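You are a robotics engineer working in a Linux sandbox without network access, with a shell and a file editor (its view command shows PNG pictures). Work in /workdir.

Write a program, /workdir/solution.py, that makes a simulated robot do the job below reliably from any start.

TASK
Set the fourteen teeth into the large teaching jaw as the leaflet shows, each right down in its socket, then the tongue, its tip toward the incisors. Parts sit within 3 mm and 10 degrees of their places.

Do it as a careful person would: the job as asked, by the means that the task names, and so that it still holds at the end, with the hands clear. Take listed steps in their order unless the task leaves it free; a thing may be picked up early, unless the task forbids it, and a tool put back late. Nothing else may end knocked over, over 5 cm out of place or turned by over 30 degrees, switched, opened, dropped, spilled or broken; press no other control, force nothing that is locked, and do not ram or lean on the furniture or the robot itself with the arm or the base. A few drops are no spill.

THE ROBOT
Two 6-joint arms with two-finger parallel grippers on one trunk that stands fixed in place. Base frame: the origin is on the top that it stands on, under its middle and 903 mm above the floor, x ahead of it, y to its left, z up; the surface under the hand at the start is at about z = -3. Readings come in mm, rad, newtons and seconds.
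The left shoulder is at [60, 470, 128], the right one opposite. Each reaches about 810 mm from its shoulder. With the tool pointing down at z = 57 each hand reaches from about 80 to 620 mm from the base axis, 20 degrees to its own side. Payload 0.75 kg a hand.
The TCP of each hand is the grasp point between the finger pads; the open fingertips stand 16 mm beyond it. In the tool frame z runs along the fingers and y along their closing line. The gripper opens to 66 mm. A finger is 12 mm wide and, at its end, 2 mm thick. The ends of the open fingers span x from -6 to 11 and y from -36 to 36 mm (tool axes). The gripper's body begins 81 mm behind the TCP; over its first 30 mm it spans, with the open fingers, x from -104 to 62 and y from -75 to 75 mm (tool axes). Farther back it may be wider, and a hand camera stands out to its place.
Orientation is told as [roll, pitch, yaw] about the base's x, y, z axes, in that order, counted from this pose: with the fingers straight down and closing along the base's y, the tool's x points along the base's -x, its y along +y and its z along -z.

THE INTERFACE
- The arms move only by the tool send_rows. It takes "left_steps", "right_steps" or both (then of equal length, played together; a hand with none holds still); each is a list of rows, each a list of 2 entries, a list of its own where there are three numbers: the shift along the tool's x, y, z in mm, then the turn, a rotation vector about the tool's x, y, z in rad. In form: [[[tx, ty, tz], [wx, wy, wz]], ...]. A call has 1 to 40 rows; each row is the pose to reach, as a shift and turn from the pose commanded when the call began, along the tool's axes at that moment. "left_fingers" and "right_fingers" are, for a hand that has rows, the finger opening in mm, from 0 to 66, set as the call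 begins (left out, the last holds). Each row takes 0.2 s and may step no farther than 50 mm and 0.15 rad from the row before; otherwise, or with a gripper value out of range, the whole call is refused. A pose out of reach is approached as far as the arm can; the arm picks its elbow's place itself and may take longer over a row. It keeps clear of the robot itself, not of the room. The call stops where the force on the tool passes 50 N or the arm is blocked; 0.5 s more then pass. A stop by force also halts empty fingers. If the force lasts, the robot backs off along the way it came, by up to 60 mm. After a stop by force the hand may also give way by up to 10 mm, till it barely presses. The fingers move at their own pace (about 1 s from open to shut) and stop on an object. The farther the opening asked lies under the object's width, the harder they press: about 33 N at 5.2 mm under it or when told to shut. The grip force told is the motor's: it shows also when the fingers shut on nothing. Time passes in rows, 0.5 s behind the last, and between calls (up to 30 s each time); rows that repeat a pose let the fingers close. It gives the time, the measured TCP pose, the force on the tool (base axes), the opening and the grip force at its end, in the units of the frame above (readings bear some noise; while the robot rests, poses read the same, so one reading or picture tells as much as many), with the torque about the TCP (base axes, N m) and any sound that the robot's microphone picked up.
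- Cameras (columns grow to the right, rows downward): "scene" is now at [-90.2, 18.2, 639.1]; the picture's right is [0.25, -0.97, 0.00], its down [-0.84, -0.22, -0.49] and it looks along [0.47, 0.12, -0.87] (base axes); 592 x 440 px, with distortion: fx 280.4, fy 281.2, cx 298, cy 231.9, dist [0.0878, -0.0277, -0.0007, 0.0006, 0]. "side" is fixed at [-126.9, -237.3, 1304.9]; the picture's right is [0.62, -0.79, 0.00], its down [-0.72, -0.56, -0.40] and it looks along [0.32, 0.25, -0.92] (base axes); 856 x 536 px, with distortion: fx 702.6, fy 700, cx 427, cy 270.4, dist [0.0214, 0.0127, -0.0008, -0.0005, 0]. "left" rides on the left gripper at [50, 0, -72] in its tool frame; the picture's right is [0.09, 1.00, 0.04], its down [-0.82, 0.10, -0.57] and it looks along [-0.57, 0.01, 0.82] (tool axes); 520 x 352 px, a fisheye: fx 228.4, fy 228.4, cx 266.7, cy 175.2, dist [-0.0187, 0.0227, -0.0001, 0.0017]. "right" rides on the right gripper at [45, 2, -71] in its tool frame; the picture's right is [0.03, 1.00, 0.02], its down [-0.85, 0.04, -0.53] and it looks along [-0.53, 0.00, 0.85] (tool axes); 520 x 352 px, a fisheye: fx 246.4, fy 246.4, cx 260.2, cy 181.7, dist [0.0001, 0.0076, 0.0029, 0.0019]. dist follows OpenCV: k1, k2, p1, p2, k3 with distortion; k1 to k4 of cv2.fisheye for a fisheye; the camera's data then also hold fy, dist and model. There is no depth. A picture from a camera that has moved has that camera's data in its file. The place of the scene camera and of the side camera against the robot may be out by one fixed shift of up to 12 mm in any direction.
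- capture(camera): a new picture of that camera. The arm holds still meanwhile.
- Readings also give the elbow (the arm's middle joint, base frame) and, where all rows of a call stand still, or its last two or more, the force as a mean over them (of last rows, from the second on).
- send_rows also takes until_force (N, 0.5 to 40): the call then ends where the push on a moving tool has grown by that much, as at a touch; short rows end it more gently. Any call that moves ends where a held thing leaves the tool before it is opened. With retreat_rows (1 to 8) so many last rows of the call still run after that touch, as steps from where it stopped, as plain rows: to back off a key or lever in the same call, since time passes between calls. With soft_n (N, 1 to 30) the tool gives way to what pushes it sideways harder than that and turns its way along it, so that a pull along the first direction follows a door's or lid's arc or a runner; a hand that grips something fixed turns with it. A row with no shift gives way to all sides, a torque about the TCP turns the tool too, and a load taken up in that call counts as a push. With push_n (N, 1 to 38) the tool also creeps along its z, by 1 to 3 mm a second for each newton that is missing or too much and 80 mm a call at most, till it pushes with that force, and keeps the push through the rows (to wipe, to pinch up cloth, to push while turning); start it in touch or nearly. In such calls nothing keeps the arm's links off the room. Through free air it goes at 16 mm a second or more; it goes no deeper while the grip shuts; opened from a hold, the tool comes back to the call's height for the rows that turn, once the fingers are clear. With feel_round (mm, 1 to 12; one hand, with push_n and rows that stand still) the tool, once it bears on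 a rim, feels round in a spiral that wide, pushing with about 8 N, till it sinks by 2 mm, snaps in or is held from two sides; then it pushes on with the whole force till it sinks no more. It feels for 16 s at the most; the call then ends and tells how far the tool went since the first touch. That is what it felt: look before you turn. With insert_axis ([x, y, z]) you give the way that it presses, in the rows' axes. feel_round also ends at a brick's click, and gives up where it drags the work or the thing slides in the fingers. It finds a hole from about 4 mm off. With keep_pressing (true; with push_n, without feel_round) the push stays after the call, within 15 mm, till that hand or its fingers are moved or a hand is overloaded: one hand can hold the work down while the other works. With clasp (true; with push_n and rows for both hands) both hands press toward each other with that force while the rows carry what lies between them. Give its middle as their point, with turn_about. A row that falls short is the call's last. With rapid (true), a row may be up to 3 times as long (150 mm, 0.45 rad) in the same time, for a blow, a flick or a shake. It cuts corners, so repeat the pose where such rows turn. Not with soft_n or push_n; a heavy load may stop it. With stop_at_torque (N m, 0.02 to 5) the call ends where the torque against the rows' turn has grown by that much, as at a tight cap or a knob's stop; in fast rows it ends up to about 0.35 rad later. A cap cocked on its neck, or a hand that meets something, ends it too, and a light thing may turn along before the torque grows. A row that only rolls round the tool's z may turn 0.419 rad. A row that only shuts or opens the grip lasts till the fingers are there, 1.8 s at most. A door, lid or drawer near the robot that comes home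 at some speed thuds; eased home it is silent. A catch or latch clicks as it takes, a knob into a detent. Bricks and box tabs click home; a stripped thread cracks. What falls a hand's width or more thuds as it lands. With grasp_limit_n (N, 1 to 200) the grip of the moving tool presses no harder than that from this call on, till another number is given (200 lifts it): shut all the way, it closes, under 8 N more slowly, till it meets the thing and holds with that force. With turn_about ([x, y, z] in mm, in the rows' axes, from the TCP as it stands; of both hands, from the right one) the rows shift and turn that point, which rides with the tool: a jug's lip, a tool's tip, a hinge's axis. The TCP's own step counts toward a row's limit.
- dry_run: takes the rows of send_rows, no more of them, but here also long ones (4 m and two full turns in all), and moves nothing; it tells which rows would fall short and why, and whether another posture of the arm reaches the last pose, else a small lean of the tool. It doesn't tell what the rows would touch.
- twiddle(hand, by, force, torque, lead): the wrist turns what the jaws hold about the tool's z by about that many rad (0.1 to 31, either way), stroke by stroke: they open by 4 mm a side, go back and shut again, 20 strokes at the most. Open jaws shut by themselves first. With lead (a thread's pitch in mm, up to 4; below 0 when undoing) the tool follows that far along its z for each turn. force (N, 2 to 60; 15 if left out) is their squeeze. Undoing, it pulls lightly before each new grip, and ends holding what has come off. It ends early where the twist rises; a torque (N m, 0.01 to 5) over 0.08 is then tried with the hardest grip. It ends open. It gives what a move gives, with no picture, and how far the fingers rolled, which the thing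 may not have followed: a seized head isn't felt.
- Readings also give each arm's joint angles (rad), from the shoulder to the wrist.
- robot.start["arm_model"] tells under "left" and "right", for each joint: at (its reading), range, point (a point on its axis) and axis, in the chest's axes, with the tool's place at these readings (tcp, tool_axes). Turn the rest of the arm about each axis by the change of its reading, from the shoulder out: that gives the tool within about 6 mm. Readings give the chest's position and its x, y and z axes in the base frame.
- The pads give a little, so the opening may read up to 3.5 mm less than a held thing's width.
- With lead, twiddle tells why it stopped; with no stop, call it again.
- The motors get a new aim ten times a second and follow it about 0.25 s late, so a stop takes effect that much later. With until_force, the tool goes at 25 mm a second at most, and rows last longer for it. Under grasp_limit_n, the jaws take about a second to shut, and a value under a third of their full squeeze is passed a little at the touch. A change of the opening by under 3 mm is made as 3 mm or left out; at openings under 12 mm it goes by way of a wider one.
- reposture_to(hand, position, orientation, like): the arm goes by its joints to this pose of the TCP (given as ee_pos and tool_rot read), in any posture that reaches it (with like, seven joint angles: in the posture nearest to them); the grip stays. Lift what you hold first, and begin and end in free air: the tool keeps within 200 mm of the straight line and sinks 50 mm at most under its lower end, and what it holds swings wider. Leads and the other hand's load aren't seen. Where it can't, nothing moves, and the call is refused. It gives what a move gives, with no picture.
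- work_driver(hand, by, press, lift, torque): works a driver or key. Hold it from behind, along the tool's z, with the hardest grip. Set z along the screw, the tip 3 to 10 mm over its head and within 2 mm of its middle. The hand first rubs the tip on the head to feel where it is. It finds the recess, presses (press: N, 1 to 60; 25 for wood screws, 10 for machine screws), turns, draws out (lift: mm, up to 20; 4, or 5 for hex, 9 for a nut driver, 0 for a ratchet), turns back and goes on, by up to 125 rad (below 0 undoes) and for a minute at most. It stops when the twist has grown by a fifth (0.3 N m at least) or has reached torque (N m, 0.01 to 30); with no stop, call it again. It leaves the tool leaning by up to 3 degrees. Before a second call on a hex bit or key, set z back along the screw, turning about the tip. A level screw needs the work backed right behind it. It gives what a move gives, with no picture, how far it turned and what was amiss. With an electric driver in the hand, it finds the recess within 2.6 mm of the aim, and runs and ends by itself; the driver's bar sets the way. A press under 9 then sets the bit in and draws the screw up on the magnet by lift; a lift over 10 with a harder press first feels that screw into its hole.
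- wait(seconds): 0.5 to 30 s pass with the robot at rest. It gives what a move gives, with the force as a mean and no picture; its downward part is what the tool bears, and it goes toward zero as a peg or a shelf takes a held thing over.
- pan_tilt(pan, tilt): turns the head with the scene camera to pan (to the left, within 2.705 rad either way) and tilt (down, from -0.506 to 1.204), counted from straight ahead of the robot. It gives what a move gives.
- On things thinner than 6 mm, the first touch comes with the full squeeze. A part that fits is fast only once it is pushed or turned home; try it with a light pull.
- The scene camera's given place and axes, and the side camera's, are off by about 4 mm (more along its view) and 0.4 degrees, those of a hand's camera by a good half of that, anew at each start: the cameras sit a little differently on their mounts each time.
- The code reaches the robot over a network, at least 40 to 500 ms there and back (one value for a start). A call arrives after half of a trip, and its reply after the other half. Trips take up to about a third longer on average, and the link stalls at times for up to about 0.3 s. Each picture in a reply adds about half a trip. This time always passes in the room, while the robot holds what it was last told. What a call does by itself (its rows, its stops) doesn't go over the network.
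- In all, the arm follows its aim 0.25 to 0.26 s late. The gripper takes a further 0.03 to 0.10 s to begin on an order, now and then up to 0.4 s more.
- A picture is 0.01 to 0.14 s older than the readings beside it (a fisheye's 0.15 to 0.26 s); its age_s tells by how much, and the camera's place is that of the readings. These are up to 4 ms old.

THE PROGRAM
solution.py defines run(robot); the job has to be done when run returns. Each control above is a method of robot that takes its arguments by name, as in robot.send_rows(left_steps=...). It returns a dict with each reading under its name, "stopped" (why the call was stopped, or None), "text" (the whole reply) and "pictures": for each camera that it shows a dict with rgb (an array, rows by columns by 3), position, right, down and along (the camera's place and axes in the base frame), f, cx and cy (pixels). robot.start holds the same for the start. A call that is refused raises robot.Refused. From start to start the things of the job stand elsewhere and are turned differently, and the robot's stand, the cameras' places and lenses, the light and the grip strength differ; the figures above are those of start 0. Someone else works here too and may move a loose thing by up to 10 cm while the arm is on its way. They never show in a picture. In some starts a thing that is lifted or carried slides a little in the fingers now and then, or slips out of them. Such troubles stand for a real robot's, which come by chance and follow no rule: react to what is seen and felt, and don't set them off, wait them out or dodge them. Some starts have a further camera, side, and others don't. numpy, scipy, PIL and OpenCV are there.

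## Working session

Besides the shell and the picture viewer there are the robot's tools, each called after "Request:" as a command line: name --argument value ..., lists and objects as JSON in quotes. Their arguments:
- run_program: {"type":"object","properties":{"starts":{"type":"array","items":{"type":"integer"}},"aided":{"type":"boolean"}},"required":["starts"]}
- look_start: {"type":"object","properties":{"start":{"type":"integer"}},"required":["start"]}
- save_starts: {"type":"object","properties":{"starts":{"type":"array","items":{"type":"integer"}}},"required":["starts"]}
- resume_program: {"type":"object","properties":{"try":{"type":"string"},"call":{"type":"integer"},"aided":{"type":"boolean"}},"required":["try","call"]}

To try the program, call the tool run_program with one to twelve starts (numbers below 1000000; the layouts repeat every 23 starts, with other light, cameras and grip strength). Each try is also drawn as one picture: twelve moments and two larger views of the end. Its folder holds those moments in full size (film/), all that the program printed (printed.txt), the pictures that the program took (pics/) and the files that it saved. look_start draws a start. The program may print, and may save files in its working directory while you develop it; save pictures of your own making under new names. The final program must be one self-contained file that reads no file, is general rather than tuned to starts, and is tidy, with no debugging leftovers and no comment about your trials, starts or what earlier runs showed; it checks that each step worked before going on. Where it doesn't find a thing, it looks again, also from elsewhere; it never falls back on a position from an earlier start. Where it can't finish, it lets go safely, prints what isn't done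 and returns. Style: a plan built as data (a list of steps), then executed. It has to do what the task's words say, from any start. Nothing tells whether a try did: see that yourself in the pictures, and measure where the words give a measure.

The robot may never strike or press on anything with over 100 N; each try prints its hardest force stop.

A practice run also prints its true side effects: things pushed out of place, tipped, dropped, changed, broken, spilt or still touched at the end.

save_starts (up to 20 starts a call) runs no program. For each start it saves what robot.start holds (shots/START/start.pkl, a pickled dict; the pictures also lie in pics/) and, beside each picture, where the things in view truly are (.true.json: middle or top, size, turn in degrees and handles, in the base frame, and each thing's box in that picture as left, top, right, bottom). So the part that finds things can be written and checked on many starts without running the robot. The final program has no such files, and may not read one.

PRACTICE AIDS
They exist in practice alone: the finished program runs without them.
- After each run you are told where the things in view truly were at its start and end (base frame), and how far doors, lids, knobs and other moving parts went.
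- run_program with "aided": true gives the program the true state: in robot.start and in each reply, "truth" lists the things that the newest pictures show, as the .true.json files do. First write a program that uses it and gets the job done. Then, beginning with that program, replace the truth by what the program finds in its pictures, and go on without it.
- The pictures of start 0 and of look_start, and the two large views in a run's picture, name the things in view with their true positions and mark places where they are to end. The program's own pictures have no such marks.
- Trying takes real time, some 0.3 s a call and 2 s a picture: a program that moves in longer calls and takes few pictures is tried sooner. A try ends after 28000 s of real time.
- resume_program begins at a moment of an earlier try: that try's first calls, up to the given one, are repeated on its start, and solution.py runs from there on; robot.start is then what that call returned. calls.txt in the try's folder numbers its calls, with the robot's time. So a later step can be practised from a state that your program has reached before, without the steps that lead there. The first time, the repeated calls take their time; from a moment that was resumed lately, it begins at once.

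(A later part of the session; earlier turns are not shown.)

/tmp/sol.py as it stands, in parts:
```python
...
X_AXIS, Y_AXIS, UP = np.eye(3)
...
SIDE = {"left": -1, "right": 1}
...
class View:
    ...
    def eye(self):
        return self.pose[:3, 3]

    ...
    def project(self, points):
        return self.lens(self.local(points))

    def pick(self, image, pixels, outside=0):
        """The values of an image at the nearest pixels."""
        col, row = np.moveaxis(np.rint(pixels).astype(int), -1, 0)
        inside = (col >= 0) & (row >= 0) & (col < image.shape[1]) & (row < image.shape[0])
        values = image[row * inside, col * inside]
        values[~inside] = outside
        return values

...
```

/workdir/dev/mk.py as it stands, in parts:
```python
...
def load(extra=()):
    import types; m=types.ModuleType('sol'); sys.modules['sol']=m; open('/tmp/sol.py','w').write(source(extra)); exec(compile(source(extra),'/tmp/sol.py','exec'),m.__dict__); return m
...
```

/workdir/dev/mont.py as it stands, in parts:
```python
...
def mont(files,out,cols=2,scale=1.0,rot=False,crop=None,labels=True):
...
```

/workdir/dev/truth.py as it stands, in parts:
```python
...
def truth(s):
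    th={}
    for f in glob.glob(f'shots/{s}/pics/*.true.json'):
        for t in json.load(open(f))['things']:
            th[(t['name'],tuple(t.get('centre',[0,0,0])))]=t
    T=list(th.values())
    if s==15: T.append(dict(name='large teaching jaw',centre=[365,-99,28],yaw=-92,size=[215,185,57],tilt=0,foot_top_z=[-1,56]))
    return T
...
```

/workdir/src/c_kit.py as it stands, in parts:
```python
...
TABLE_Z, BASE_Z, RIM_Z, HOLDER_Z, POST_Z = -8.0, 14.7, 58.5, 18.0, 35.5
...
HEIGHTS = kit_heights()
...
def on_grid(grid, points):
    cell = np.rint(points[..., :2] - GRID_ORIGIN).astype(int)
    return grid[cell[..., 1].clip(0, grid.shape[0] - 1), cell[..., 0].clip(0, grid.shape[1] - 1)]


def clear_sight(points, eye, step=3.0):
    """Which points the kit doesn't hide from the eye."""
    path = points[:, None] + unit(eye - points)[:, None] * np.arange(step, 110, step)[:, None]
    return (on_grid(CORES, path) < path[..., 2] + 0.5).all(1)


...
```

```bash
cd /workdir && cat src/g_motion.py src/h_bench.py; cat dev/log.py dev/x1.py dev/fake.py dev/t17.py dev/t18.py dev/mk.py
```

```text
# --------------------------------------------------------------------- obstacles and arms

class Obstacles:
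    """A map of the heights of all that stands on the table, to keep a hand clear of it."""

    STEPS = np.array([0, 1, 2, 3, 5, 8, 12, 18])

    def __init__(self, heights, parts=()):
        self.heights = heights.copy()
        for part in parts:
            for piece in PIECES[part.kind]:
                self.add(carry(part.pose, piece))
        discs = (cv2.getStructuringElement(cv2.MORPH_ELLIPSE, (2 * r + 1,) * 2) for r in self.STEPS)
        self.ceilings = np.stack([cv2.dilate(self.heights, disc) + np.float32(r)
                                  for r, disc in zip(self.STEPS, discs)], -1)

    def add(self, points):
        """Raises the map to the top of the points' convex hull."""
        low = np.floor(points[:, :2].min(0) - GRID_ORIGIN).astype(int).clip(0)
        high = np.ceil(points[:, :2].max(0) - GRID_ORIGIN).astype(int).clip(0) + 1
        window = self.heights[low[1]:high[1], low[0]:high[0]]
        cells = np.stack(np.indices(window.shape)[::-1], -1) + low + GRID_ORIGIN
        planes = ConvexHull(points).equations
        level = -(cells @ planes[:, :2].T + planes[:, 3]) / (planes[:, 2] + 1e-9)
        top, bottom = level[..., planes[:, 2] >= 0].min(-1), level[..., planes[:, 2] < 0].max(-1)
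        np.maximum(window, np.where(top >= bottom, top, TABLE_Z), out=window, casting="unsafe")

    def clearance(self, points):
        """The least room round the points, in steps up to 18 mm; -1 if one is inside something."""
        free = (points[..., 2:] > on_grid(self.ceilings, points)).reshape(-1, len(self.STEPS))
        return np.r_[-1, self.STEPS][free.all(0).sum()]


class Arm:
    """Moves one hand to poses of the kit's frame, making up for sag and friction."""

    SAG = np.array([0, 22, 10, 8, 8, 0]) / 1000
    DRAG = np.array([3.8, -5, 8, 2, 1.5, 5.5]) / 1000
    LOAD_DRAG = np.array([0, 22, 0, 3.5, 4, 0]) / 1000
    PARKED = np.array([0.1, -0.55, 1.85, 0, 1.65, 0])

    def __init__(self, robot, hand):
        self.robot, self.hand, self.reply = robot, hand, robot.start
        self.calibration = None
        self.aim = read_pose(self.reply, hand)  # the pose last commanded
        self.aim_known = False
        self.sense = np.zeros(6)  # the way that each joint turned last
        self.learned_lag = np.zeros((2, 6))
        self.bias = np.eye(4)  # what the last picture added to the calibration

    @property
    def q(self):
        return joints_for(self.hand, read_pose(self.reply, self.hand))

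    @property
    def opening(self):
        return self.reply[self.hand + "_width"]

    @property
    def tool(self):
        return self.bias @ self.calibration.tool(self.hand, self.q)

    def joints(self, tool):
        return self.calibration.joints(self.hand, inverse(self.bias) @ tool)

    def lag(self, q):
        load = gravity_load(q)
        return (self.SAG * load - self.sense * (self.DRAG + self.LOAD_DRAG * abs(load))
                + self.learned_lag[(self.sense > 0) * 1, np.arange(6)])

    def send(self, aims, fingers=None, **options):
        """Plays commanded poses; False if the robot stopped on the way."""
        poses = [self.aim]
        for aim in aims:
            step = twist_between(poses[-1], aim)
            rows = int(max(np.linalg.norm(step[:3]) / 48, np.linalg.norm(step[3:]) / LEVER / 0.145)) + 1
            poses += [blend(poses[-1], aim, (k + 1) / rows) for k in range(rows)]
        if fingers is not None:
            options[self.hand + "_fingers"] = float(np.clip(fingers, 0, OPEN))
        for first in range(1, len(poses), 40):
            batch = poses[first:first + 40]
            steps = [twist_between(self.aim, pose) for pose in batch]
            options[self.hand + "_steps"] = [[s[:3].tolist(), (s[3:] / LEVER).tolist()] for s in steps]
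            self.reply = self.robot.send_rows(**options)
            self.aim = batch[-1]
            if self.reply["stopped"] or abs(self.q - joints_for(self.hand, self.aim)).max() > 0.16:
                self.aim, self.aim_known = forward(self.hand, self.q - self.lag(self.q)), False
                return False
        return True

    def follow(self, path, fingers=None, in_air=True, **options):
        """Takes the joints through a path, one row for each entry."""
        anchor, aims, turned = self.q, [], np.zeros(6, bool)
        for q in path:
            moves = abs(q - anchor) > 0.0015
            self.sense = np.where(moves, np.sign(q - anchor), self.sense)
            anchor, turned = np.where(moves, q, anchor), turned | moves
            aims.append(forward(self.hand, q - self.lag(q)))
        done = self.send(aims, fingers, **options)
        if done and in_air:
            miss = np.clip(self.q - path[-1], -0.012, 0.012)
            self.learned_lag[(self.sense > 0) * 1, np.arange(6)] += 0.35 * miss * turned
        return done

    def anchor(self):
        """In free air, makes the commanded pose known again."""
        if not self.aim_known:
            aim = forward(self.hand, self.q - self.lag(self.q))
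            angles = Rotation.from_matrix(aim[:3, :3] @ TOOL_DOWN).as_euler("xyz")
            try:
                self.reply = self.robot.reposture_to(
                    hand=self.hand, position=aim[:3, 3].tolist(), orientation=angles.tolist(),
                    like=self.reply[self.hand + "_joint angles"])
            except self.robot.Refused:
                return
            self.aim, self.aim_known = aim, True

    def sweep(self, waypoints):
        """A path from here through joint waypoints, easing in and out."""
        knots = np.array([self.q, *waypoints])
        rows = np.r_[0, np.cumsum(np.linalg.norm(np.diff(knots, axis=0) * [15, 15, 11, 6, 8, 7], axis=1))]
        at = rows[-1] * (1 - np.cos(np.linspace(0, np.pi, int(rows[-1] * 1.2) + 3)[1:])) / 2
        return np.stack([np.interp(at, rows, column) for column in knots.T], 1)

    def glide(self, goal, pace=10.0, fingers=None, **options):
        """Moves the tool in a straight line, at about pace mm a row."""
        start = self.tool
        rows = int(np.linalg.norm(twist_between(start, goal)) / pace) + 1
        path = [self.joints(blend(start, goal, (k + 1) / rows)) for k in range(rows)]
        return self.follow(path + path[-1:], fingers, **options)

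    def miss(self, goal):
        return np.linalg.norm(carry(self.tool, FINGERTIP) - carry(goal, FINGERTIP))

    def settle(self, goal, tolerance, tries=6):
        """Corrects the tool's pose till it is close enough to the goal."""
        for _ in range(tries):
            if self.miss(goal) <= tolerance or not self.glide(goal):
                break
        return self.miss(goal)

    def set_fingers(self, opening, **options):
        return self.send([self.aim] * 6, opening, **options)


# ------------------------------------------------------------------------ the workbench

LEAFLET_LEAN, LEAFLET_HEIGHT, LEAFLET_HALF_WIDTH = 0.54, 255.0, 270.0
# the two scrub tops beside the mat: x range and height
CLOTHS = [((325, 540), 38.0), ((-540, -365), 75.0), ((-540, -430), 145.0)]
# target x and y, azimuth and elevation of the camera in degrees, and distance, for the right hand
SURVEY = [(60, -10, -60, 70, 310), (50, -130, -10, 62, 270), (210, -110, -100, 58, 270),
          (230, -30, -10, 54, 280), (220, -60, 80, 75, 280), (240, 20, 170, 72, 280),
          (210, 100, -90, 72, 270), (40, 120, 0, 64, 270)]
SIGHT_TILT = 18.0  # between the tool's z and the clearest line of sight of its camera


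def tool_axes(azimuth, tilt):
    """Fingers down and the camera toward the azimuth, then the tips swung away from it."""
    return rot(UP * (azimuth + np.pi)) @ rot(-Y_AXIS * tilt) @ TOOL_DOWN


class Bench:
    """The robot and all that it knows about the table."""

    def __init__(self, robot):
        self.robot = robot
        self.arms = {hand: Arm(robot, hand) for hand in SIDE}
        self.calibration = None
        self.views = []
        self.parts = []
        self.held = {}  # for a hand, its part and that part's pose in the tool frame
        self.leaflet = (138.0, 0.0)  # y of its foot at x = 0, and that line's slope
        self.room = HEIGHTS

    def map_room(self):
        """The heights of the kit, the leaflet, the cloths and the robot's own feet."""
        y, x = np.indices(GRID_SHAPE) + GRID_ORIGIN[::-1, None, None]
        slope = (y - self.leaflet[0] - self.leaflet[1] * x) / np.tan(LEAFLET_LEAN) + TABLE_Z
        room = np.maximum(HEIGHTS, np.where(abs(x) < LEAFLET_HALF_WIDTH,
                                            slope.clip(None, LEAFLET_HEIGHT), TABLE_Z))
        for (low, high), top in CLOTHS:
            room[(x >= low) & (x <= high) & (y > -170) & (y < 190)] = top
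        for foot, radius, top in ((np.zeros(3), 55, 700), (shoulder("left"), 95, 160),
                                  (shoulder("right"), 95, 160)):
            centre = self.calibration.to_kit(frame(origin=foot))[:2, 3]
            room[np.hypot(x - centre[0], y - centre[1]) < radius] = top
        self.room = room.astype(np.float32)

    def obstacles(self, without=()):
        carried = [part for part, _ in self.held.values()]
        return Obstacles(self.room, [p for p in self.parts if p not in without and p not in carried])

    def hand_points(self, hand, opening):
        points = np.vstack([finger_points(opening), BODY_POINTS]) / self.calibration.scale
        if hand in self.held:
            part, in_hand = self.held[hand]
            points = np.vstack([points, carry(in_hand, VERTICES[part.kind][::3])])
        return points

    def travel(self, hand, goal, fingers=None):
        """Takes a hand through the air to joint angles, the other one out of its way."""
        for other in self.arms.values():
            if other.hand != hand and abs(other.q - Arm.PARKED).max() > 0.2:
                self.fly(other, Arm.PARKED)
        return self.fly(self.arms[hand], goal, fingers)

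    def fly(self, arm, goal, fingers=None):
        arm.anchor()
        obstacles = self.obstacles()
        points = self.hand_points(arm.hand, max(arm.opening, fingers or 0))

        def room_along(path):
            rooms = [obstacles.clearance(carry(self.calibration.tool(arm.hand, q), points))
                     for q in np.vstack([path, (path[1:] + path[:-1]) / 2])]
            return np.minimum(np.array(rooms) - 18, 0) @ np.minimum(np.array(rooms) - 18, 0)

        raised = [np.array([0, -lift, 0, 0, 0, 0]) for lift in (0, 0.08, 0.16, 0.28, 0.45)]
        paths = [arm.sweep([arm.q + lift, goal + lift, goal]) for lift in raised]
        return arm.follow(min(paths, key=room_along), fingers)

    def look(self, hand):
        """Takes a picture with a hand's camera and finds out exactly where it was taken from."""
        arm, calibration = self.arms[hand], self.calibration
        view = View(self.robot.capture(camera=hand)["pictures"][hand])
        view.pose = calibration.camera(hand, arm.q)
        mask_fingers(view, calibration.mounts[hand], arm.opening)
        free = view.free
        doubt = calibration.doubt(hand, arm.q)
        if doubt > 0.8:
            search_turns(view, free, min(8.0, 2 * doubt))
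        information, share = align(view, lambda: seen_edges(view, free),
                                   (8, 5, 3, 2, 2) if doubt > 0.8 else (4, 2, 2))
        if share > 0.45:
            calibration.learn(hand, arm.q, view.pose, information)
        else:
            information = np.zeros((6, 6))
        view.hand, view.q, view.measured = hand, arm.q, (view.pose, information)
        view.share = share
        view.pose = calibration.fuse(hand, arm.q, *view.measured)
        arm.bias = view.pose @ inverse(calibration.camera(hand, arm.q))
        self.views.append(view)
        return view

    def vantage(self, hands, target, azimuth, elevation, distance):
        """A hand and its joint angles for a look at the target, as nearly as asked as can be."""
        obstacles = self.obstacles()
        changes = product(range(-180, 180, 15), (0, -8, 8, -16, -24, -32), (0, 40))
        for turn, rise, back in sorted(changes, key=lambda c: abs(c[0]) / 3 + abs(c[1]) + c[2] / 2):
            axes = tool_axes(np.radians(azimuth + turn), np.radians(90 - SIGHT_TILT - elevation - rise))
            eye = target - (distance + back) * axes @ rot(-Y_AXIS * np.radians(SIGHT_TILT))[:, 2]
            for hand in hands:
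                tool = frame(axes, eye - axes @ self.calibration.mount(hand)[:3, 3])
                q = self.calibration.joints(hand, tool)
                if (joint_margin(q) > 0.03
                        and obstacles.clearance(carry(tool, self.hand_points(hand, OPEN))) >= 18):
                    return hand, q
        return None

    def look_at(self, hands, target, azimuth, elevation, distance):
        found = self.vantage(hands, np.asarray(target, float), azimuth, elevation, distance)
        if found:
            self.travel(*found, fingers=OPEN)
            return self.look(found[0])
        return None

    def find_kit(self):
        """Parks the arms and finds the kit with the head's camera."""
        mounts = {}
        for hand, arm in self.arms.items():
            mounts[hand] = measure_mount(self.robot.start, self.robot.start["pictures"][hand], hand)
            arm.anchor()
            arm.follow(arm.sweep([arm.q + [0, -0.2, 0, 0, 0, 0], Arm.PARKED]), OPEN)
        for pan, tilt in ((0, 1.0), (0.25, 0.9), (-0.25, 0.9)):
            self.robot.pan_tilt(pan=pan, tilt=tilt)
            kit, match = locate_kit(View(self.robot.capture(camera="scene")["pictures"]["scene"]))
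            if match > 0.17:
                self.calibration = Calibration(kit, mounts)
                for arm in self.arms.values():
                    arm.calibration = self.calibration
                self.map_room()
                return True
        return False

    def survey(self):
        for hand, side in (("right", 1), ("left", -1)):
            for x, y, azimuth, elevation, distance in SURVEY:
                self.look_at([hand], (side * x, y, 25), 90 + side * (azimuth - 90), elevation, distance)
        for view in self.views:
            view.pose = self.calibration.fuse(view.hand, view.q, *view.measured)



# ======== development only
import pickle, time, traceback
np.set_printoptions(precision=1, suppress=True, linewidth=200)
class Logged:
    def __init__(s, robot):
        s.r=robot; s.start=robot.start; s.Refused=robot.Refused; s.log=[]; s.truth={}; s.t0=time.time()
        s.f=open('log.pkl','wb'); pickle.dump(('start',{},s.start),s.f)
    def __getattr__(s, name):
        def call(**kw):
            try: r=getattr(s.r,name)(**kw)
            except s.Refused as e:
                pickle.dump((name,kw,str(e)),s.f); s.f.flush(); print('REFUSED',name,e); raise
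            pickle.dump((name,kw,r),s.f); s.f.flush(); s.last=r; s.log.append(name)
            if r.get('stopped'): print('STOPPED',len(s.log),name,r['stopped'])
            return r
        return call
def run(robot):
    robot=Logged(robot)
    try: main(robot)
    except Exception: traceback.print_exc()
    print('calls',len(robot.log),'real',round(time.time()-robot.t0),'cpu',round(time.process_time()))
def main(robot):
    b=Bench(robot); b.find_kit(); b.survey(); c=b.calibration
    print('share',np.array([v.share for v in b.views])*100, 'kit',c.values[:3],np.degrees(c.values[3]).round(1),c.scale.round(3))
    for h in SIDE: a=c.of_arm(h); print(h,a[0]*1000,a[1]*1000,a[2])
    print(np.array([twist_between(c.camera(h,q),cam) for h,q,cam,w,s in c.sightings]).std(0))
"""A kinematic stand-in, to check code paths without the simulator."""
import numpy as np, pickle
class Replay:
    class Refused(Exception): pass
        s.L=[]
        with open(path+'/log.pkl','rb') as f:
            while True:
                try: s.L.append(pickle.load(f))
                except EOFError: break
        s.start=s.L[0][2]; s.k=0; s.strict=True
    def __getattr__(s,name):
        def call(**kw):
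            s.k+=1
            if s.k>=len(s.L): raise StopIteration('end of log')
            n,k,r=s.L[s.k]
            if n!=name or set(k)!=set(kw): raise StopIteration(f'diverged at {s.k}: log {n} {list(k)} now {name} {list(kw)}')
            if isinstance(r,str): raise s.Refused(r)
            s.last=r
            return r
        return call
import sys,time,glob,pickle; sys.path.insert(0,'dev')
import mk; S=mk.load(); from sol import *
from fake import Replay
np.set_printoptions(precision=2,suppress=True,linewidth=200)
def bench(d):
    r=Replay(d); b=Bench(r); b.find_kit(); b.survey()
    T={}
    for n,k,rep in r.L:
        for t in rep.get('truth',[]): T[(t['name'],tuple(t.get('centre',[0,0,0])))]=t
    b.truth=list(T.values()); b.robot=None
    for a in b.arms.values(): a.robot=None
    return b
if __name__=='__main__':
  for d in sys.argv[1:]:
    b=bench(d); pickle.dump(b,open('v/b%s.pkl'%d.split('start')[-1],'wb')); c=b.calibration
    j=[t for t in b.truth if 'jaw' in t['name']]; l=[t for t in b.truth if 'leaf' in t['name']]
    e=np.array([twist_between(c.tool(v.hand,v.q),v.pose@inverse(c.mount(v.hand))) for v in b.views])
    chi=[(lambda m:m@w@m)(twist_between(c.camera(h,q),cam)) for h,q,cam,w,s in c.sightings]
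    print(d,c.values[:3]-[*j[0]['centre'][:2],j[0]['foot_top_z'][0]] if j else None,e.std(0),np.mean(chi).round(1),l and (l[0]['size'],l[0]['tilt'],l[0]['foot_top_z']))
import sys,time,glob,pickle; sys.path.insert(0,'dev')
import mk; S=mk.load(); from sol import *
from truth import *; from mont import mont
np.set_printoptions(precision=2,suppress=True,linewidth=200)
NECK=dict(incisor=31,canine=37.5,premolar=33,molar=27.7); HT=dict(incisor=57,canine=68,premolar=58,molar=52.5,tongue=45)
def jawpose(T):
    j=[t for t in T if 'jaw' in t['name']][0]; return j
def truth_parts(T,yaw=None,scale=None):
    j=jawpose(T); yaw=np.radians(j['yaw']) if yaw is None else yaw; K=frame(rot(UP*yaw),[*j['centre'][:2],j['foot_top_z'][0]]); out=[]
    scale=scale or np.mean([t['size'][2]/68 for t in T if 'canine' in t['name']])
    for t in T:
        k=t['name'].split()[-1]
        if k in HT:
            c=carry(inverse(K),t['centre'])/scale; R=rot(UP*(np.radians(t['yaw'])-yaw)); p=Part(k,frame(R,c-UP*HT[k]/2)); p.tilt=t['tilt']; p.centre=c; out.append(p)
    return out
if __name__=='__main__':
  ims=[]
  for s in [int(a) for a in sys.argv[1:]]:
    st=start(s); T=truth(s); sv=View(st['pictures']['scene']); kit,_=locate_kit(sv); parts=truth_parts(T)
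    for h in SIDE:
        v=View(st['pictures'][h]); m=measure_mount(st,st['pictures'][h],h)[0]; v.pose=inverse(kit)@v.pose; mask_fingers(v,m,66)
        search_turns(v,v.free,8); _,share=align(v,lambda:seen_edges(v,v.free),(8,8,5,3,2,2))
        if share<.55: continue
        rng=np.random.default_rng(0)
        def samp(P):
            u=v.project(P); ok=v.pick(v.free,u)&clear_sight(P+UP,v.eye); return v.pick(v.rgb,u)[ok].astype(float)
        G=np.c_[rng.uniform(-320,320,6000),rng.uniform(-220,140,6000),np.zeros(6000)]; G[:,2]=on_grid(HEIGHTS,G)
        ok=on_grid(cv2.erode(HEIGHTS,np.ones((7,7))),G)==on_grid(cv2.dilate(HEIGHTS,np.ones((7,7))),G)
        cl={n:samp(G[ok&(abs(G[:,2]-z)<.1)]) for n,z in (('table',-8),('mat',0),('holder',18),('base',14.7),('gum',58.5))}
        up=[p for p in parts if p.tilt<5 and p.kind!='tongue']
        cl['crown']=samp(np.vstack([p.pose[:3,3]+rng.uniform(-3,3,(40,3))+UP*rng.uniform(NECK[p.kind]+8,HT[p.kind]-8,(40,1)) for p in up]))
        cl['root']=samp(np.vstack([p.pose[:3,3]+rng.uniform(-1,1,(20,3))+UP*rng.uniform(15,22,(20,1)) for p in up if degrees_between(v.eye-p.pose[:3,3],UP)>35]+[[0,0,-100.]]))
        f=lambda c:np.log(c+8)@np.array([[1,0,-1],[.5,-1,.5],[1/3,1/3,1/3]]).T
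        ref=np.median(f(cl['table']),0)
        im=np.full((300,300,3),255,np.uint8); cv2.line(im,(110,0),(110,300),(0,0,0),1); cv2.line(im,(0,200),(300,200),(0,0,0),1)
        for n,col in (('mat',(0,0,0)),('table',(150,150,150)),('holder',(255,200,0)),('gum',(255,0,255)),('base',(0,200,0)),('root',(0,140,255)),('crown',(0,0,255))):
            for a,b,c in (f(cl[n])-ref)[:300]: cv2.circle(im,(int(110+a*200),int(200-b*400)),1,col,-1)
        cv2.putText(im,f'{s}{h[0]}',(3,14),0,.5,(0,0,0),1); ims.append(im)
        print(s,h[0],np.median(cl['table'],0),' '.join(f'{n} {np.median(f(cl[n])-ref,0)}' for n in ('mat','base','gum','crown','root') if len(cl[n])>3))
  mont(ims[:30],'v/a.png',6)
import glob,sys
def source(extra=()): return ''.join(open(f).read() for f in sorted(glob.glob('/workdir/src/*.py')))+''.join(open(f).read() for f in extra)
def load(extra=()):
    import types; m=types.ModuleType('sol'); sys.modules['sol']=m; open('/tmp/sol.py','w').write(source(extra)); exec(compile(source(extra),'/tmp/sol.py','exec'),m.__dict__); return m
if __name__=='__main__': open('/workdir/solution.py','w').write(source(sys.argv[1:]))
```

```bash
cd /workdir && ls start0/pics runs runs/009_start0 | head -60; cat dev/truth.py dev/mont.py dev/t10.py; python3 - <<'E'
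import sys; sys.path.insert(0,'dev')
from truth import *
for t in truth(0): print(t)
E
```

```text
runs:
003_start2
004_start15
005_start15
006_start15
008_start15
009_start0
009_start12
009_start14
009_start16
009_start19
009_start8

runs/009_start0:
calls.txt
film
film.png
log.pkl
pics
printed.txt
solution.py

start0/pics:
000_left.json
000_left.png
000_right.json
000_right.png
000_scene.json
000_scene.png
000_side.json
000_side.png
import json,glob,pickle,numpy as np
def truth(s):
    th={}
    for f in glob.glob(f'shots/{s}/pics/*.true.json'):
        for t in json.load(open(f))['things']:
            th[(t['name'],tuple(t.get('centre',[0,0,0])))]=t
    T=list(th.values())
    if s==15: T.append(dict(name='large teaching jaw',centre=[365,-99,28],yaw=-92,size=[215,185,57],tilt=0,foot_top_z=[-1,56]))
    return T
def start(s): return pickle.load(open(f'shots/{s}/start.pkl','rb'))
import cv2,numpy as np,sys
def mont(files,out,cols=2,scale=1.0,rot=False,crop=None,labels=True):
    ims=[]
    for f in files:
        im=cv2.imread(f) if isinstance(f,str) else f
        if crop: im=im[crop[1]:crop[3],crop[0]:crop[2]]
        if rot: im=im[::-1,::-1]
        im=cv2.resize(im,None,fx=scale,fy=scale,interpolation=cv2.INTER_CUBIC)
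        if labels and isinstance(f,str): cv2.putText(im,f.split('/')[-1][:-4],(3,14),0,0.5,(0,255,255),1)
        ims.append(im)
    h=max(i.shape[0] for i in ims); w=max(i.shape[1] for i in ims)
    ims=[cv2.copyMakeBorder(i,0,h-i.shape[0],0,w-i.shape[1],0) for i in ims]
    while len(ims)%cols: ims.append(ims[0]*0)
    cv2.imwrite(out,np.vstack([np.hstack(ims[i:i+cols]) for i in range(0,len(ims),cols)]))
if __name__=='__main__':
    mont(sys.argv[4:],sys.argv[1],int(sys.argv[2]),float(sys.argv[3]))
import sys; sys.path.insert(0,'dev')
from t9 import *
import kit0
np.set_printoptions(precision=2,suppress=True,linewidth=200)
H=kit0.hmap(P)
TH=np.arange(48)*np.pi/24
def ring(z,a,b,e,cx=0,cy=0,amp=0,k=0):
    c,s=np.cos(TH),np.sin(TH); r=(abs(c)**e+abs(s)**e)**(-1/e)
    return np.stack([cx+a*r*c,cy+b*r*s,z-amp*(.5+.5*np.cos(k*TH))],1)
SH=dict(
 inc=dict(z=[31,36,41,47,53,56.5],a=[6.2,7.5,8.1,8.2,7.5,6.2],b=[6.6,7,6.5,5.1,3.4,2.3],root=[2.5,3.2,6.2,6.5],k=0,amp=0),
 canine=dict(z=[37.2,43,50,55,61,67.5],a=[7.8,9.4,10.2,9.2,6.3,1.5],b=[7.8,8.3,7.4,6.4,4.7,2.],root=[3.6,3.8,7.8,7.7],k=0,amp=0),
 pre=dict(z=[32,37,43,49,54,57.6],a=[7.2,9.2,10.2,10.1,9,7.6],b=[8.3,10.2,11.4,11.3,10.4,8.6],root=[3.5,3.6,7,8.3],k=2,amp=4),
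 molar=dict(z=[27.5,33,39,44,48.5,51.5],a=[10.5,13.8,15.7,15.4,14.1,12.1],b=[10,13.1,14.7,14.5,13,10.4],root=[2.3,4.5,5.8,10.3,4.6,5.6],k=4,amp=3))
name=sys.argv[1]; asym=len(sys.argv)>2
sh=SH[name]; n=len(sh['z'])
x0=np.r_[sh['z'],sh['a'],sh['b'],np.zeros(n),np.zeros(n),sh['root'][:4],2.7,2.7,sh['amp'],sh['root'][4:]]
pri=np.r_[.5,[3]*(n-2),.5,[.2]*(2*n),[.5 if asym else 1e3]*(2*n),[.2]*4,1,3,.5,[.5]*len(sh['root'][4:])]
def parts(x):
    z,a,b,cx,cy=x[:5*n].reshape(5,n); r=x[5*n:]
    crown=np.vstack([ring(z[i],a[i],b[i],r[4],cx[i],cy[i],r[6]*(1 if i==n-1 else .5 if i==n-2 else 0),sh['k']) for i in range(n)])
    root=np.vstack([ring(0,r[0],r[1],r[5]),ring(z[0],r[2],r[3],r[5])])
    if len(r)>7: return [crown]+[np.vstack([ring(0,r[0],r[1],r[5],s*r[7]),ring(z[0],r[2],r[3],r[5],s*r[8])]) for s in (1,-1)]
    return [crown,root]
def outline(c,V,R,p,step=1.5):
    out=[]; polys=[]; off=0
    for v in V:
        uv=c.proj(v@R.T+p); idx=cv2.convexHull(uv.astype(np.float32),returnPoints=False)[:,0]; idx=np.r_[idx,idx[0]]
        d=np.diff(uv[idx],axis=0); l=np.hypot(*d.T); s=np.r_[0,np.cumsum(l)]; t=np.arange(0,s[-1],step); k=np.searchsorted(s,t,'right')-1; f=(t-s[k])/l[k]
        u=uv[idx[k]]+d[k]*f[:,None]; tt=np.roll(u,-1,0)-np.roll(u,1,0); nn=np.stack([tt[:,1],-tt[:,0]],1); nn/=np.linalg.norm(nn,axis=1,keepdims=True)
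        ok=np.ones(len(u),bool)
        for po in polys+[cv2.convexHull(c.proj(w@R.T+p).astype(np.float32)) for w in V[1:] if w is not v and v is not V[0]]: ok&=np.array([cv2.pointPolygonTest(po,tuple(map(float,q)),True)<(-1.5 if po is polys[0] else 0) for q in u])
        polys.append(uv[idx].astype(np.float32)); out.append((idx[k][ok]+off,idx[k+1][ok]+off,f[ok],u[ok],nn[ok])); off+=len(v)
    return [np.concatenate(a) for a in zip(*out)]
def search(img,uv,n,reach):
    st=0.5; s=np.arange(-reach-1,reach+1.01,st); t=np.stack([-n[:,1],n[:,0]],1); prof=0
    for k in(-.7,0,.7):
        Q=((uv+t*k)[:,None]+n[:,None]*s[:,None]).astype(np.float32)
        prof=prof+cv2.remap(img,Q[...,0],Q[...,1],cv2.INTER_LINEAR,borderMode=cv2.BORDER_REPLICATE)/3
    g=prof[:,:-2]-prof[:,2:]; g=(g[:,:-2]+2*g[:,1:-1]+g[:,2:])/4; s=s[2:-2]
    g=np.linalg.norm(g,axis=-1)*np.sign(g@[1,0,-.4])
    k=np.argmax(np.where((g[:,1:-1]>=g[:,:-2])&(g[:,1:-1]>=g[:,2:]),g[:,1:-1],0)*np.exp(-.5*(s[1:-1]/reach)**2),1)+1; r=np.arange(len(k))
    a,b,c=g[r,k-1],g[r,k],g[r,k+1]
    d=s[k]+st*np.clip((a-c)/(2*(a-2*b+c)-1e-9),-1,1)
    return d,np.where((b>=a)&(b>=c),b,0)
inst=[k for k in sets if k.rstrip('23')==name]; hgt=sh['z'][-1]
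poses=[]; views=[]; fz=dict(molar=-8,molar2=0,canine=3,canine2=0,inc=0,inc2=3,inc3=3,pre=-8,pre2=-8)
for k in inst:
    p,yaw,ks=sets[k]; p=tokit(p); p[2]=fz[k]; poses.append(np.r_[p,0,0,np.radians(yaw+91.22)*20]); views.append([C[j] for j in ks])
    for j in ks: C[j].img=cv2.GaussianBlur(C[j].rgb.astype(np.float32),(0,0),.5)
poses=np.array(poses); x=x0.copy(); m=len(x); z0=poses[:,2].copy()
def rot(y): return Rot.from_rotvec([y[3]/20,y[4]/20,0]).as_matrix()@Rz(y[5]/20)
for it,reach in enumerate([5,5,4,4,3,3,2,2,2,1.5,1.5,1.5,1.5,1.5]):
    V=parts(x); VV=np.vstack(V); D=np.stack([(np.vstack(parts(x+np.eye(m)[k]*1e-3))-VV)*1e3 for k in range(m)],-1)
    Js=[];ds=[];ws=[]
    for j,(y,cs) in enumerate(zip(poses,views)):
        R=rot(y)
        for c in cs:
            i0,i1,f,u,nn=outline(c,V,R,y[:3]); X=(VV[i0]*(1-f[:,None])+VV[i1]*f[:,None])@R.T
            ok=kit0.visible(H,X+y[:3]+[0,0,1],c.p)&M[c.hand][np.clip(u[:,1].astype(int),0,351),np.clip(u[:,0].astype(int),0,519)]
            d,g=search(c.img,u,nn,reach); _,G=kit0.jac(c,X+y[:3],nn)
            J=np.zeros((len(d),m+6*len(poses))); J[:,:m]=np.einsum('nk,nkp->np',G@R,D[i0]*(1-f[:,None,None])+D[i1]*f[:,None,None]); J[:,m+6*j:m+6*j+6]=np.c_[G,np.cross(X,G)/20]
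            Js.append(J[ok]); ds.append(d[ok]); ws.append(np.clip((g-4)/12,0,1)[ok])
    J=np.vstack(Js); d=np.concatenate(ds); w0=np.concatenate(ws); dx=np.zeros(J.shape[1])
    pw=np.r_[pri*(1e4 if it<2 else 1),np.tile([0,0,30,100,100,0],len(poses))]; pe=np.r_[x0-x,np.ravel([[0,0,z-y[2],-y[3],-y[4],0] for y,z in zip(poses,z0)])]
    for sub in range(4):
        w=w0/(1+((d-J@dx)/(reach*.3))**2); dx=np.linalg.solve(J.T@(J*w[:,None])+np.diag(pw+1),J.T@(w*d)+pw*pe)
    x+=dx[:m]; poses+=dx[m:].reshape(-1,6); r=d-J@dx
print(name,np.median(abs(r)),np.mean(abs(r)<.5),np.sqrt((w*r*r).sum()/w.sum()))
print(x[:5*n].reshape(5,n)[:5 if asym else 3]); print(x[5*n:])
for k,y in zip(inst,poses): print(k,y[:5],Rk@(y[:3]+[0,0,hgt/2])*S+O,np.degrees(y[5]/20)-91.22,sets[k][:2])
ims=[]
for y,cs in zip(poses,views):
    for c in cs[:9]:
        i0,i1,f,u,nn=outline(c,parts(x),rot(y),y[:3],3); o=np.round(u.mean(0)).astype(int)-[35,45]
        im=cv2.resize(c.rgb[o[1]:o[1]+90,o[0]:o[0]+70,::-1],None,fx=4,fy=4,interpolation=cv2.INTER_CUBIC)
        for q in u: cv2.circle(im,tuple(np.round(((q-o+.5)*4-.5)*16).astype(int)),20,(0,0,255),-1,cv2.LINE_AA,4)
        ims.append(im)
mont(ims[:18],f'v/{name}.png',6,1)
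{'name': 'large incisor', 'centre': [257.0, 207.0, 37.0], 'size': [17.0, 14.0, 58.0], 'yaw': -117.0, 'tilt': 0, 'foot_top_z': [8.0, 66.0], 'box': [263, 66, 275, 77]}
{'name': 'large incisor', 'centre': [304.0, -123.0, 34.0], 'size': [17.0, 14.0, 58.0], 'yaw': -83.0, 'tilt': 0, 'foot_top_z': [5.0, 63.0], 'box': [97, 89, 118, 101]}
{'name': 'large canine', 'centre': [313.0, 261.0, 39.0], 'size': [20.0, 17.0, 69.0], 'yaw': 149.0, 'tilt': 0, 'foot_top_z': [5.0, 74.0], 'box': [292, 101, 305, 118]}
{'name': 'large premolar', 'centre': [199.0, -148.0, 27.0], 'size': [21.0, 23.0, 59.0], 'yaw': 130.0, 'tilt': 0, 'foot_top_z': [-3.0, 57.0], 'box': [82, 34, 110, 55]}
{'name': 'large premolar', 'centre': [483.0, 166.0, 35.0], 'size': [21.0, 23.0, 59.0], 'yaw': 102.0, 'tilt': 0, 'foot_top_z': [5.0, 64.0], 'box': [232, 175, 244, 197]}
{'name': 'large molar', 'centre': [341.0, -180.0, 32.0], 'size': [32.0, 30.0, 53.0], 'yaw': -16.0, 'tilt': 0, 'foot_top_z': [5.0, 58.0], 'box': [84, 104, 103, 118]}
{'name': 'large molar', 'centre': [511.0, 304.0, 24.0], 'size': [32.0, 30.0, 53.0], 'yaw': -179.0, 'tilt': 0, 'foot_top_z': [-3.0, 51.0], 'box': [297, 191, 312, 212]}
{'name': 'large incisor', 'centre': [287.0, -205.0, 34.0], 'size': [17.0, 14.0, 58.0], 'yaw': -163.0, 'tilt': 0, 'foot_top_z': [5.0, 63.0], 'box': [71, 82, 92, 96]}
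{'name': 'large incisor', 'centre': [403.0, 274.0, 34.0], 'size': [17.0, 14.0, 58.0], 'yaw': -15.0, 'tilt': 0, 'foot_top_z': [5.0, 63.0], 'box': [294, 148, 303, 166]}
{'name': 'large canine', 'centre': [268.0, -122.0, 39.0], 'size': [20.0, 17.0, 69.0], 'yaw': 102.0, 'tilt': 0, 'foot_top_z': [5.0, 74.0], 'box': [91, 71, 117, 86]}
{'name': 'large premolar', 'centre': [214.0, 278.0, 27.0], 'size': [21.0, 23.0, 59.0], 'yaw': -169.0, 'tilt': 0, 'foot_top_z': [-3.0, 57.0], 'box': [310, 43, 328, 58]}
{'name': 'large premolar', 'centre': [189.0, 12.0, 6.0], 'size': [21.0, 23.0, 59.0], 'yaw': 89.0, 'tilt': 81, 'foot_top_z': [-10.0, 23.0], 'box': [154, 13, 176, 48]}
{'name': 'large molar', 'centre': [480.0, 259.0, 32.0], 'size': [32.0, 30.0, 53.0], 'yaw': -2.0, 'tilt': 0, 'foot_top_z': [5.0, 58.0], 'box': [278, 179, 293, 201]}
{'name': 'large molar', 'centre': [374.0, 240.0, 32.0], 'size': [32.0, 30.0, 53.0], 'yaw': 84.0, 'tilt': 0, 'foot_top_z': [5.0, 58.0], 'box': [273, 130, 292, 151]}
{'name': 'model tongue', 'centre': [440.0, -189.0, 31.0], 'size': [101.0, 54.0, 46.0], 'yaw': -91.0, 'tilt': 0, 'foot_top_z': [8.0, 54.0], 'box': [85, 138, 116, 158]}
{'name': 'large teaching jaw', 'centre': [357.0, 31.0, 35.0], 'size': [226.0, 195.0, 61.0], 'yaw': -91.0, 'tilt': 0, 'foot_top_z': [5.0, 65.0], 'box': [123, 58, 235, 168]}
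```

View /workdir/start0/pics/000_side.png

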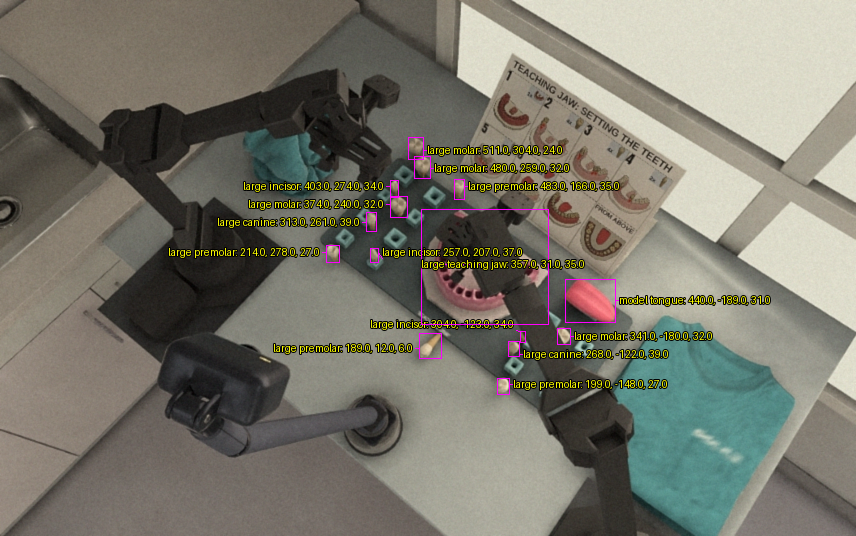

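```bash
cd /workdir && python3 - <<'E'
import sys,pickle; sys.path.insert(0,'dev')
import mk; mk.load(); from sol import *
from mont import mont
b=pickle.load(open('v/b0.pkl','rb'))
mont([v.rgb[...,::-1].copy() for v in b.views],'v/a.png',4,0.9)
print(len(b.truth),[ (v.hand[0],v.eye.round()) for v in b.views])
E
```

```text
19 [('r', array([102., -94., 298.])), ('r', array([ 181., -153.,  264.])), ('r', array([ 184., -250.,  253.])), ('r', array([390., -58., 254.])), ('r', array([233.,  13., 296.])), ('r', array([156.,  36., 292.])), ('r', array([209.,  17., 283.])), ('r', array([193., 119., 246.])), ('l', array([-111.,  -93.,  318.])), ('l', array([-175., -154.,  265.])), ('l', array([-187., -250.,  254.])), ('l', array([-390.,  -57.,  251.])), ('l', array([-233.,   13.,  294.])), ('l', array([-156.,   35.,  289.])), ('l', array([-210.,   15.,  282.])), ('l', array([-155.,   89.,  264.]))]
```

View /workdir/v/a.png

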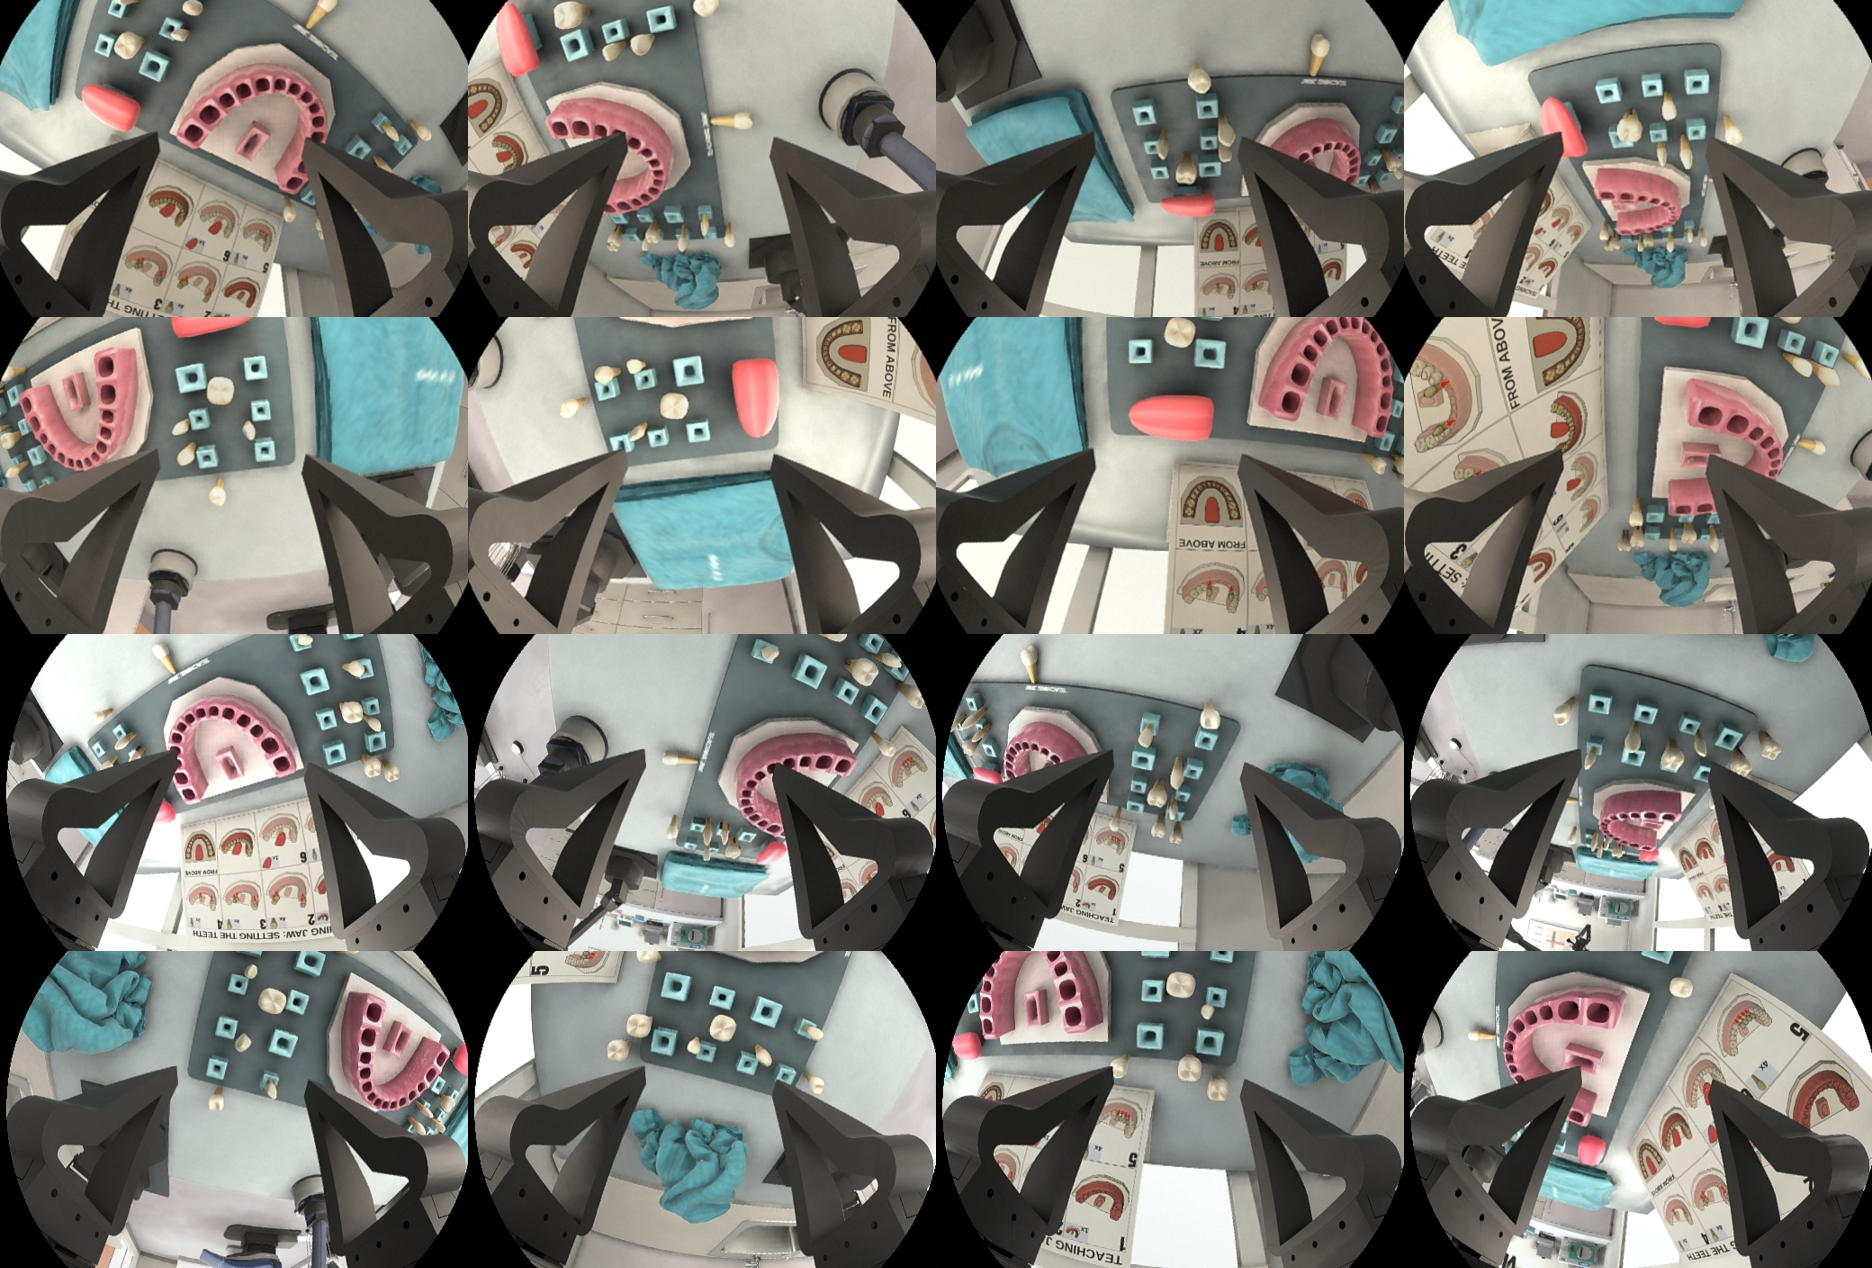

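```bash
cd /workdir && cat > dev/t19.py <<'E'
import sys,pickle; sys.path.insert(0,'dev')
import mk; mk.load(); from sol import *
from mont import mont
np.set_printoptions(precision=3,suppress=True,linewidth=200)
AX=np.array([[1,0,-1],[.5,-1,.5],[1/3,1/3,1/3]],np.float32).T
def tint(rgb): return np.log(rgb+np.float32(8))@AX
G=np.array([(x,y,-8) for x in range(-300,301,8) for y in range(-200,-140,8)],float)
M=np.array([(x,y,0) for x in range(-290,291,8) for y in range(-125,115,8)],float); M=M[on_grid(cv2.dilate(HEIGHTS,np.ones((9,9))),M)==0]
for s in (0,8,12,14,16,19):
    b=pickle.load(open(f'v/b{s}.pkl','rb'))
    print(s,[ (t['size'],t['tilt'],t['foot_top_z']) for t in b.truth if 'leaf' in t['name']], round(b.calibration.scale,3))
    for h in SIDE:
        o=[]
        for v in b.views:
            if v.hand==h:
                r=[]
                for P in (G,M):
                    u=v.project(P); ok=v.pick(v.free,u)&clear_sight(P+UP,v.eye)
                    r+=list(np.median(tint(v.pick(v.smooth,u)[ok]),0)) if ok.sum()>20 else [np.nan]*3
                o.append(r)
        o=np.array(o); print('  ',h,np.nanmean(o,0),np.nanstd(o,0))
E
python3 dev/t19.py
```

```text
0 [([394.0, 181.0, 249.0], 0, [-3.0, 246.0])] 1.017
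   left [-0.005 -0.029  5.361 -0.09  -0.047  4.676] [0.006 0.001 0.064 0.013 0.004 0.076]
   right [ 0.06  -0.033  5.209 -0.028 -0.047  4.624] [0.005 0.001 0.097 0.008 0.002 0.083]
8 [([397.0, 182.0, 251.0], 0, [-1.0, 249.0])] 1.0
   left [ 0.064  0.021  4.765 -0.045  0.006  4.061] [0.003 0.001 0.043 0.018 0.005 0.028]
   right [ 0.008 -0.052  4.942 -0.127 -0.059  4.32 ] [0.004 0.001 0.088 0.01  0.003 0.063]
12 [([420.0, 193.0, 265.0], 0, [-4.0, 261.0])] 0.967
   left [-0.005 -0.028  5.461 -0.129 -0.035  4.63 ] [0.006 0.002 0.075 0.016 0.002 0.083]
   right [-0.076 -0.047  5.225 -0.216 -0.049  4.43 ] [0.005 0.001 0.071 0.028 0.003 0.094]
14 [([409.0, 188.0, 259.0], 0, [0.0, 259.0])] 0.999
   left [-0.105 -0.005  5.071 -0.169 -0.03   4.399] [0.002 0.002 0.098 0.008 0.005 0.081]
   right [-0.052 -0.062  4.952 -0.124 -0.083  4.304] [0.005 0.002 0.135 0.005 0.002 0.117]
16 [([389.0, 179.0, 246.0], 0, [-4.0, 242.0])] 1.016
   left [-0.07   0.001  5.105 -0.199 -0.022  4.687] [0.003 0.001 0.102 0.014 0.004 0.106]
   right [-0.189 -0.074  5.016 -0.301 -0.099  4.632] [0.003 0.001 0.088 0.01  0.004 0.076]
19 [([408.0, 187.0, 258.0], 0, [-2.0, 255.0])] 0.986
   left [-0.017 -0.072  4.979 -0.125 -0.081  4.263] [0.007 0.003 0.09  0.008 0.002 0.089]
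   right [-0.134 -0.044  4.991 -0.233 -0.06   4.323] [0.003 0.001 0.079 0.004 0.002 0.056]
```

```bash
cd /workdir && cat > src/f_seeing.py <<'E'
# -------------------------------------------------------------------- seeing the parts

TINT_AXES = np.array([[1, 0, -1], [0.5, -1, 0.5]], np.float32).T  # warm and pink
BARE_TABLE = np.array(list(product(range(-300, 301, 8), range(-200, -140, 8), [TABLE_Z + 1])))


def tint(rgb):
    return np.log(rgb + np.float32(8)) @ TINT_AXES


def ramp(value, low, high):
    return np.clip((value - low) / (high - low), 0, 1)


def in_sight(view, points):
    return view.pick(view.free, view.project(points)) & clear_sight(points, view.eye)


def neutral_tint(views):
    """The tint in which a camera shows the grey table."""
    colours = [view.pick(view.smooth, view.project(BARE_TABLE[in_sight(view, BARE_TABLE)]))
               for view in views]
    return np.median(tint(np.vstack(colours)), 0)


def paint(view, neutral):
    """Gives a view maps of how much each pixel looks like tooth, like root and like tongue."""
    warm, pink = np.moveaxis(tint(view.smooth) - neutral, -1, 0)
    rosy = ramp(pink - 0.15 * warm, 0.015, 0.06)
    view.ivory = ramp(warm, 0.02, 0.1) * (1 - rosy)
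    view.yellow = ramp(warm, 0.24, 0.34) * (1 - ramp(pink, -0.02, 0.02))
    view.red = ramp(warm, 0.2, 0.4) * rosy


E
python3 - <<'E'
import sys,pickle; sys.path.insert(0,'dev')
import mk; mk.load(); from sol import *
from mont import mont
ims=[]
for s,ks in ((12,(0,12)),(16,(7,10)),(8,(4,15))):
    b=pickle.load(open(f'v/b{s}.pkl','rb'))
    for k in ks:
        v=b.views[k]; paint(v,neutral_tint([w for w in b.views if w.hand==v.hand]))
        ims+= [v.rgb[:230,:,::-1].copy(),(np.dstack([v.ivory*(1-v.yellow),v.ivory,np.maximum(v.ivory,v.red)])*v.free[...,None]*255).astype(np.uint8)[:230]]
mont(ims,'v/a.png',4,0.9)
E
```

```text
(no output)
```

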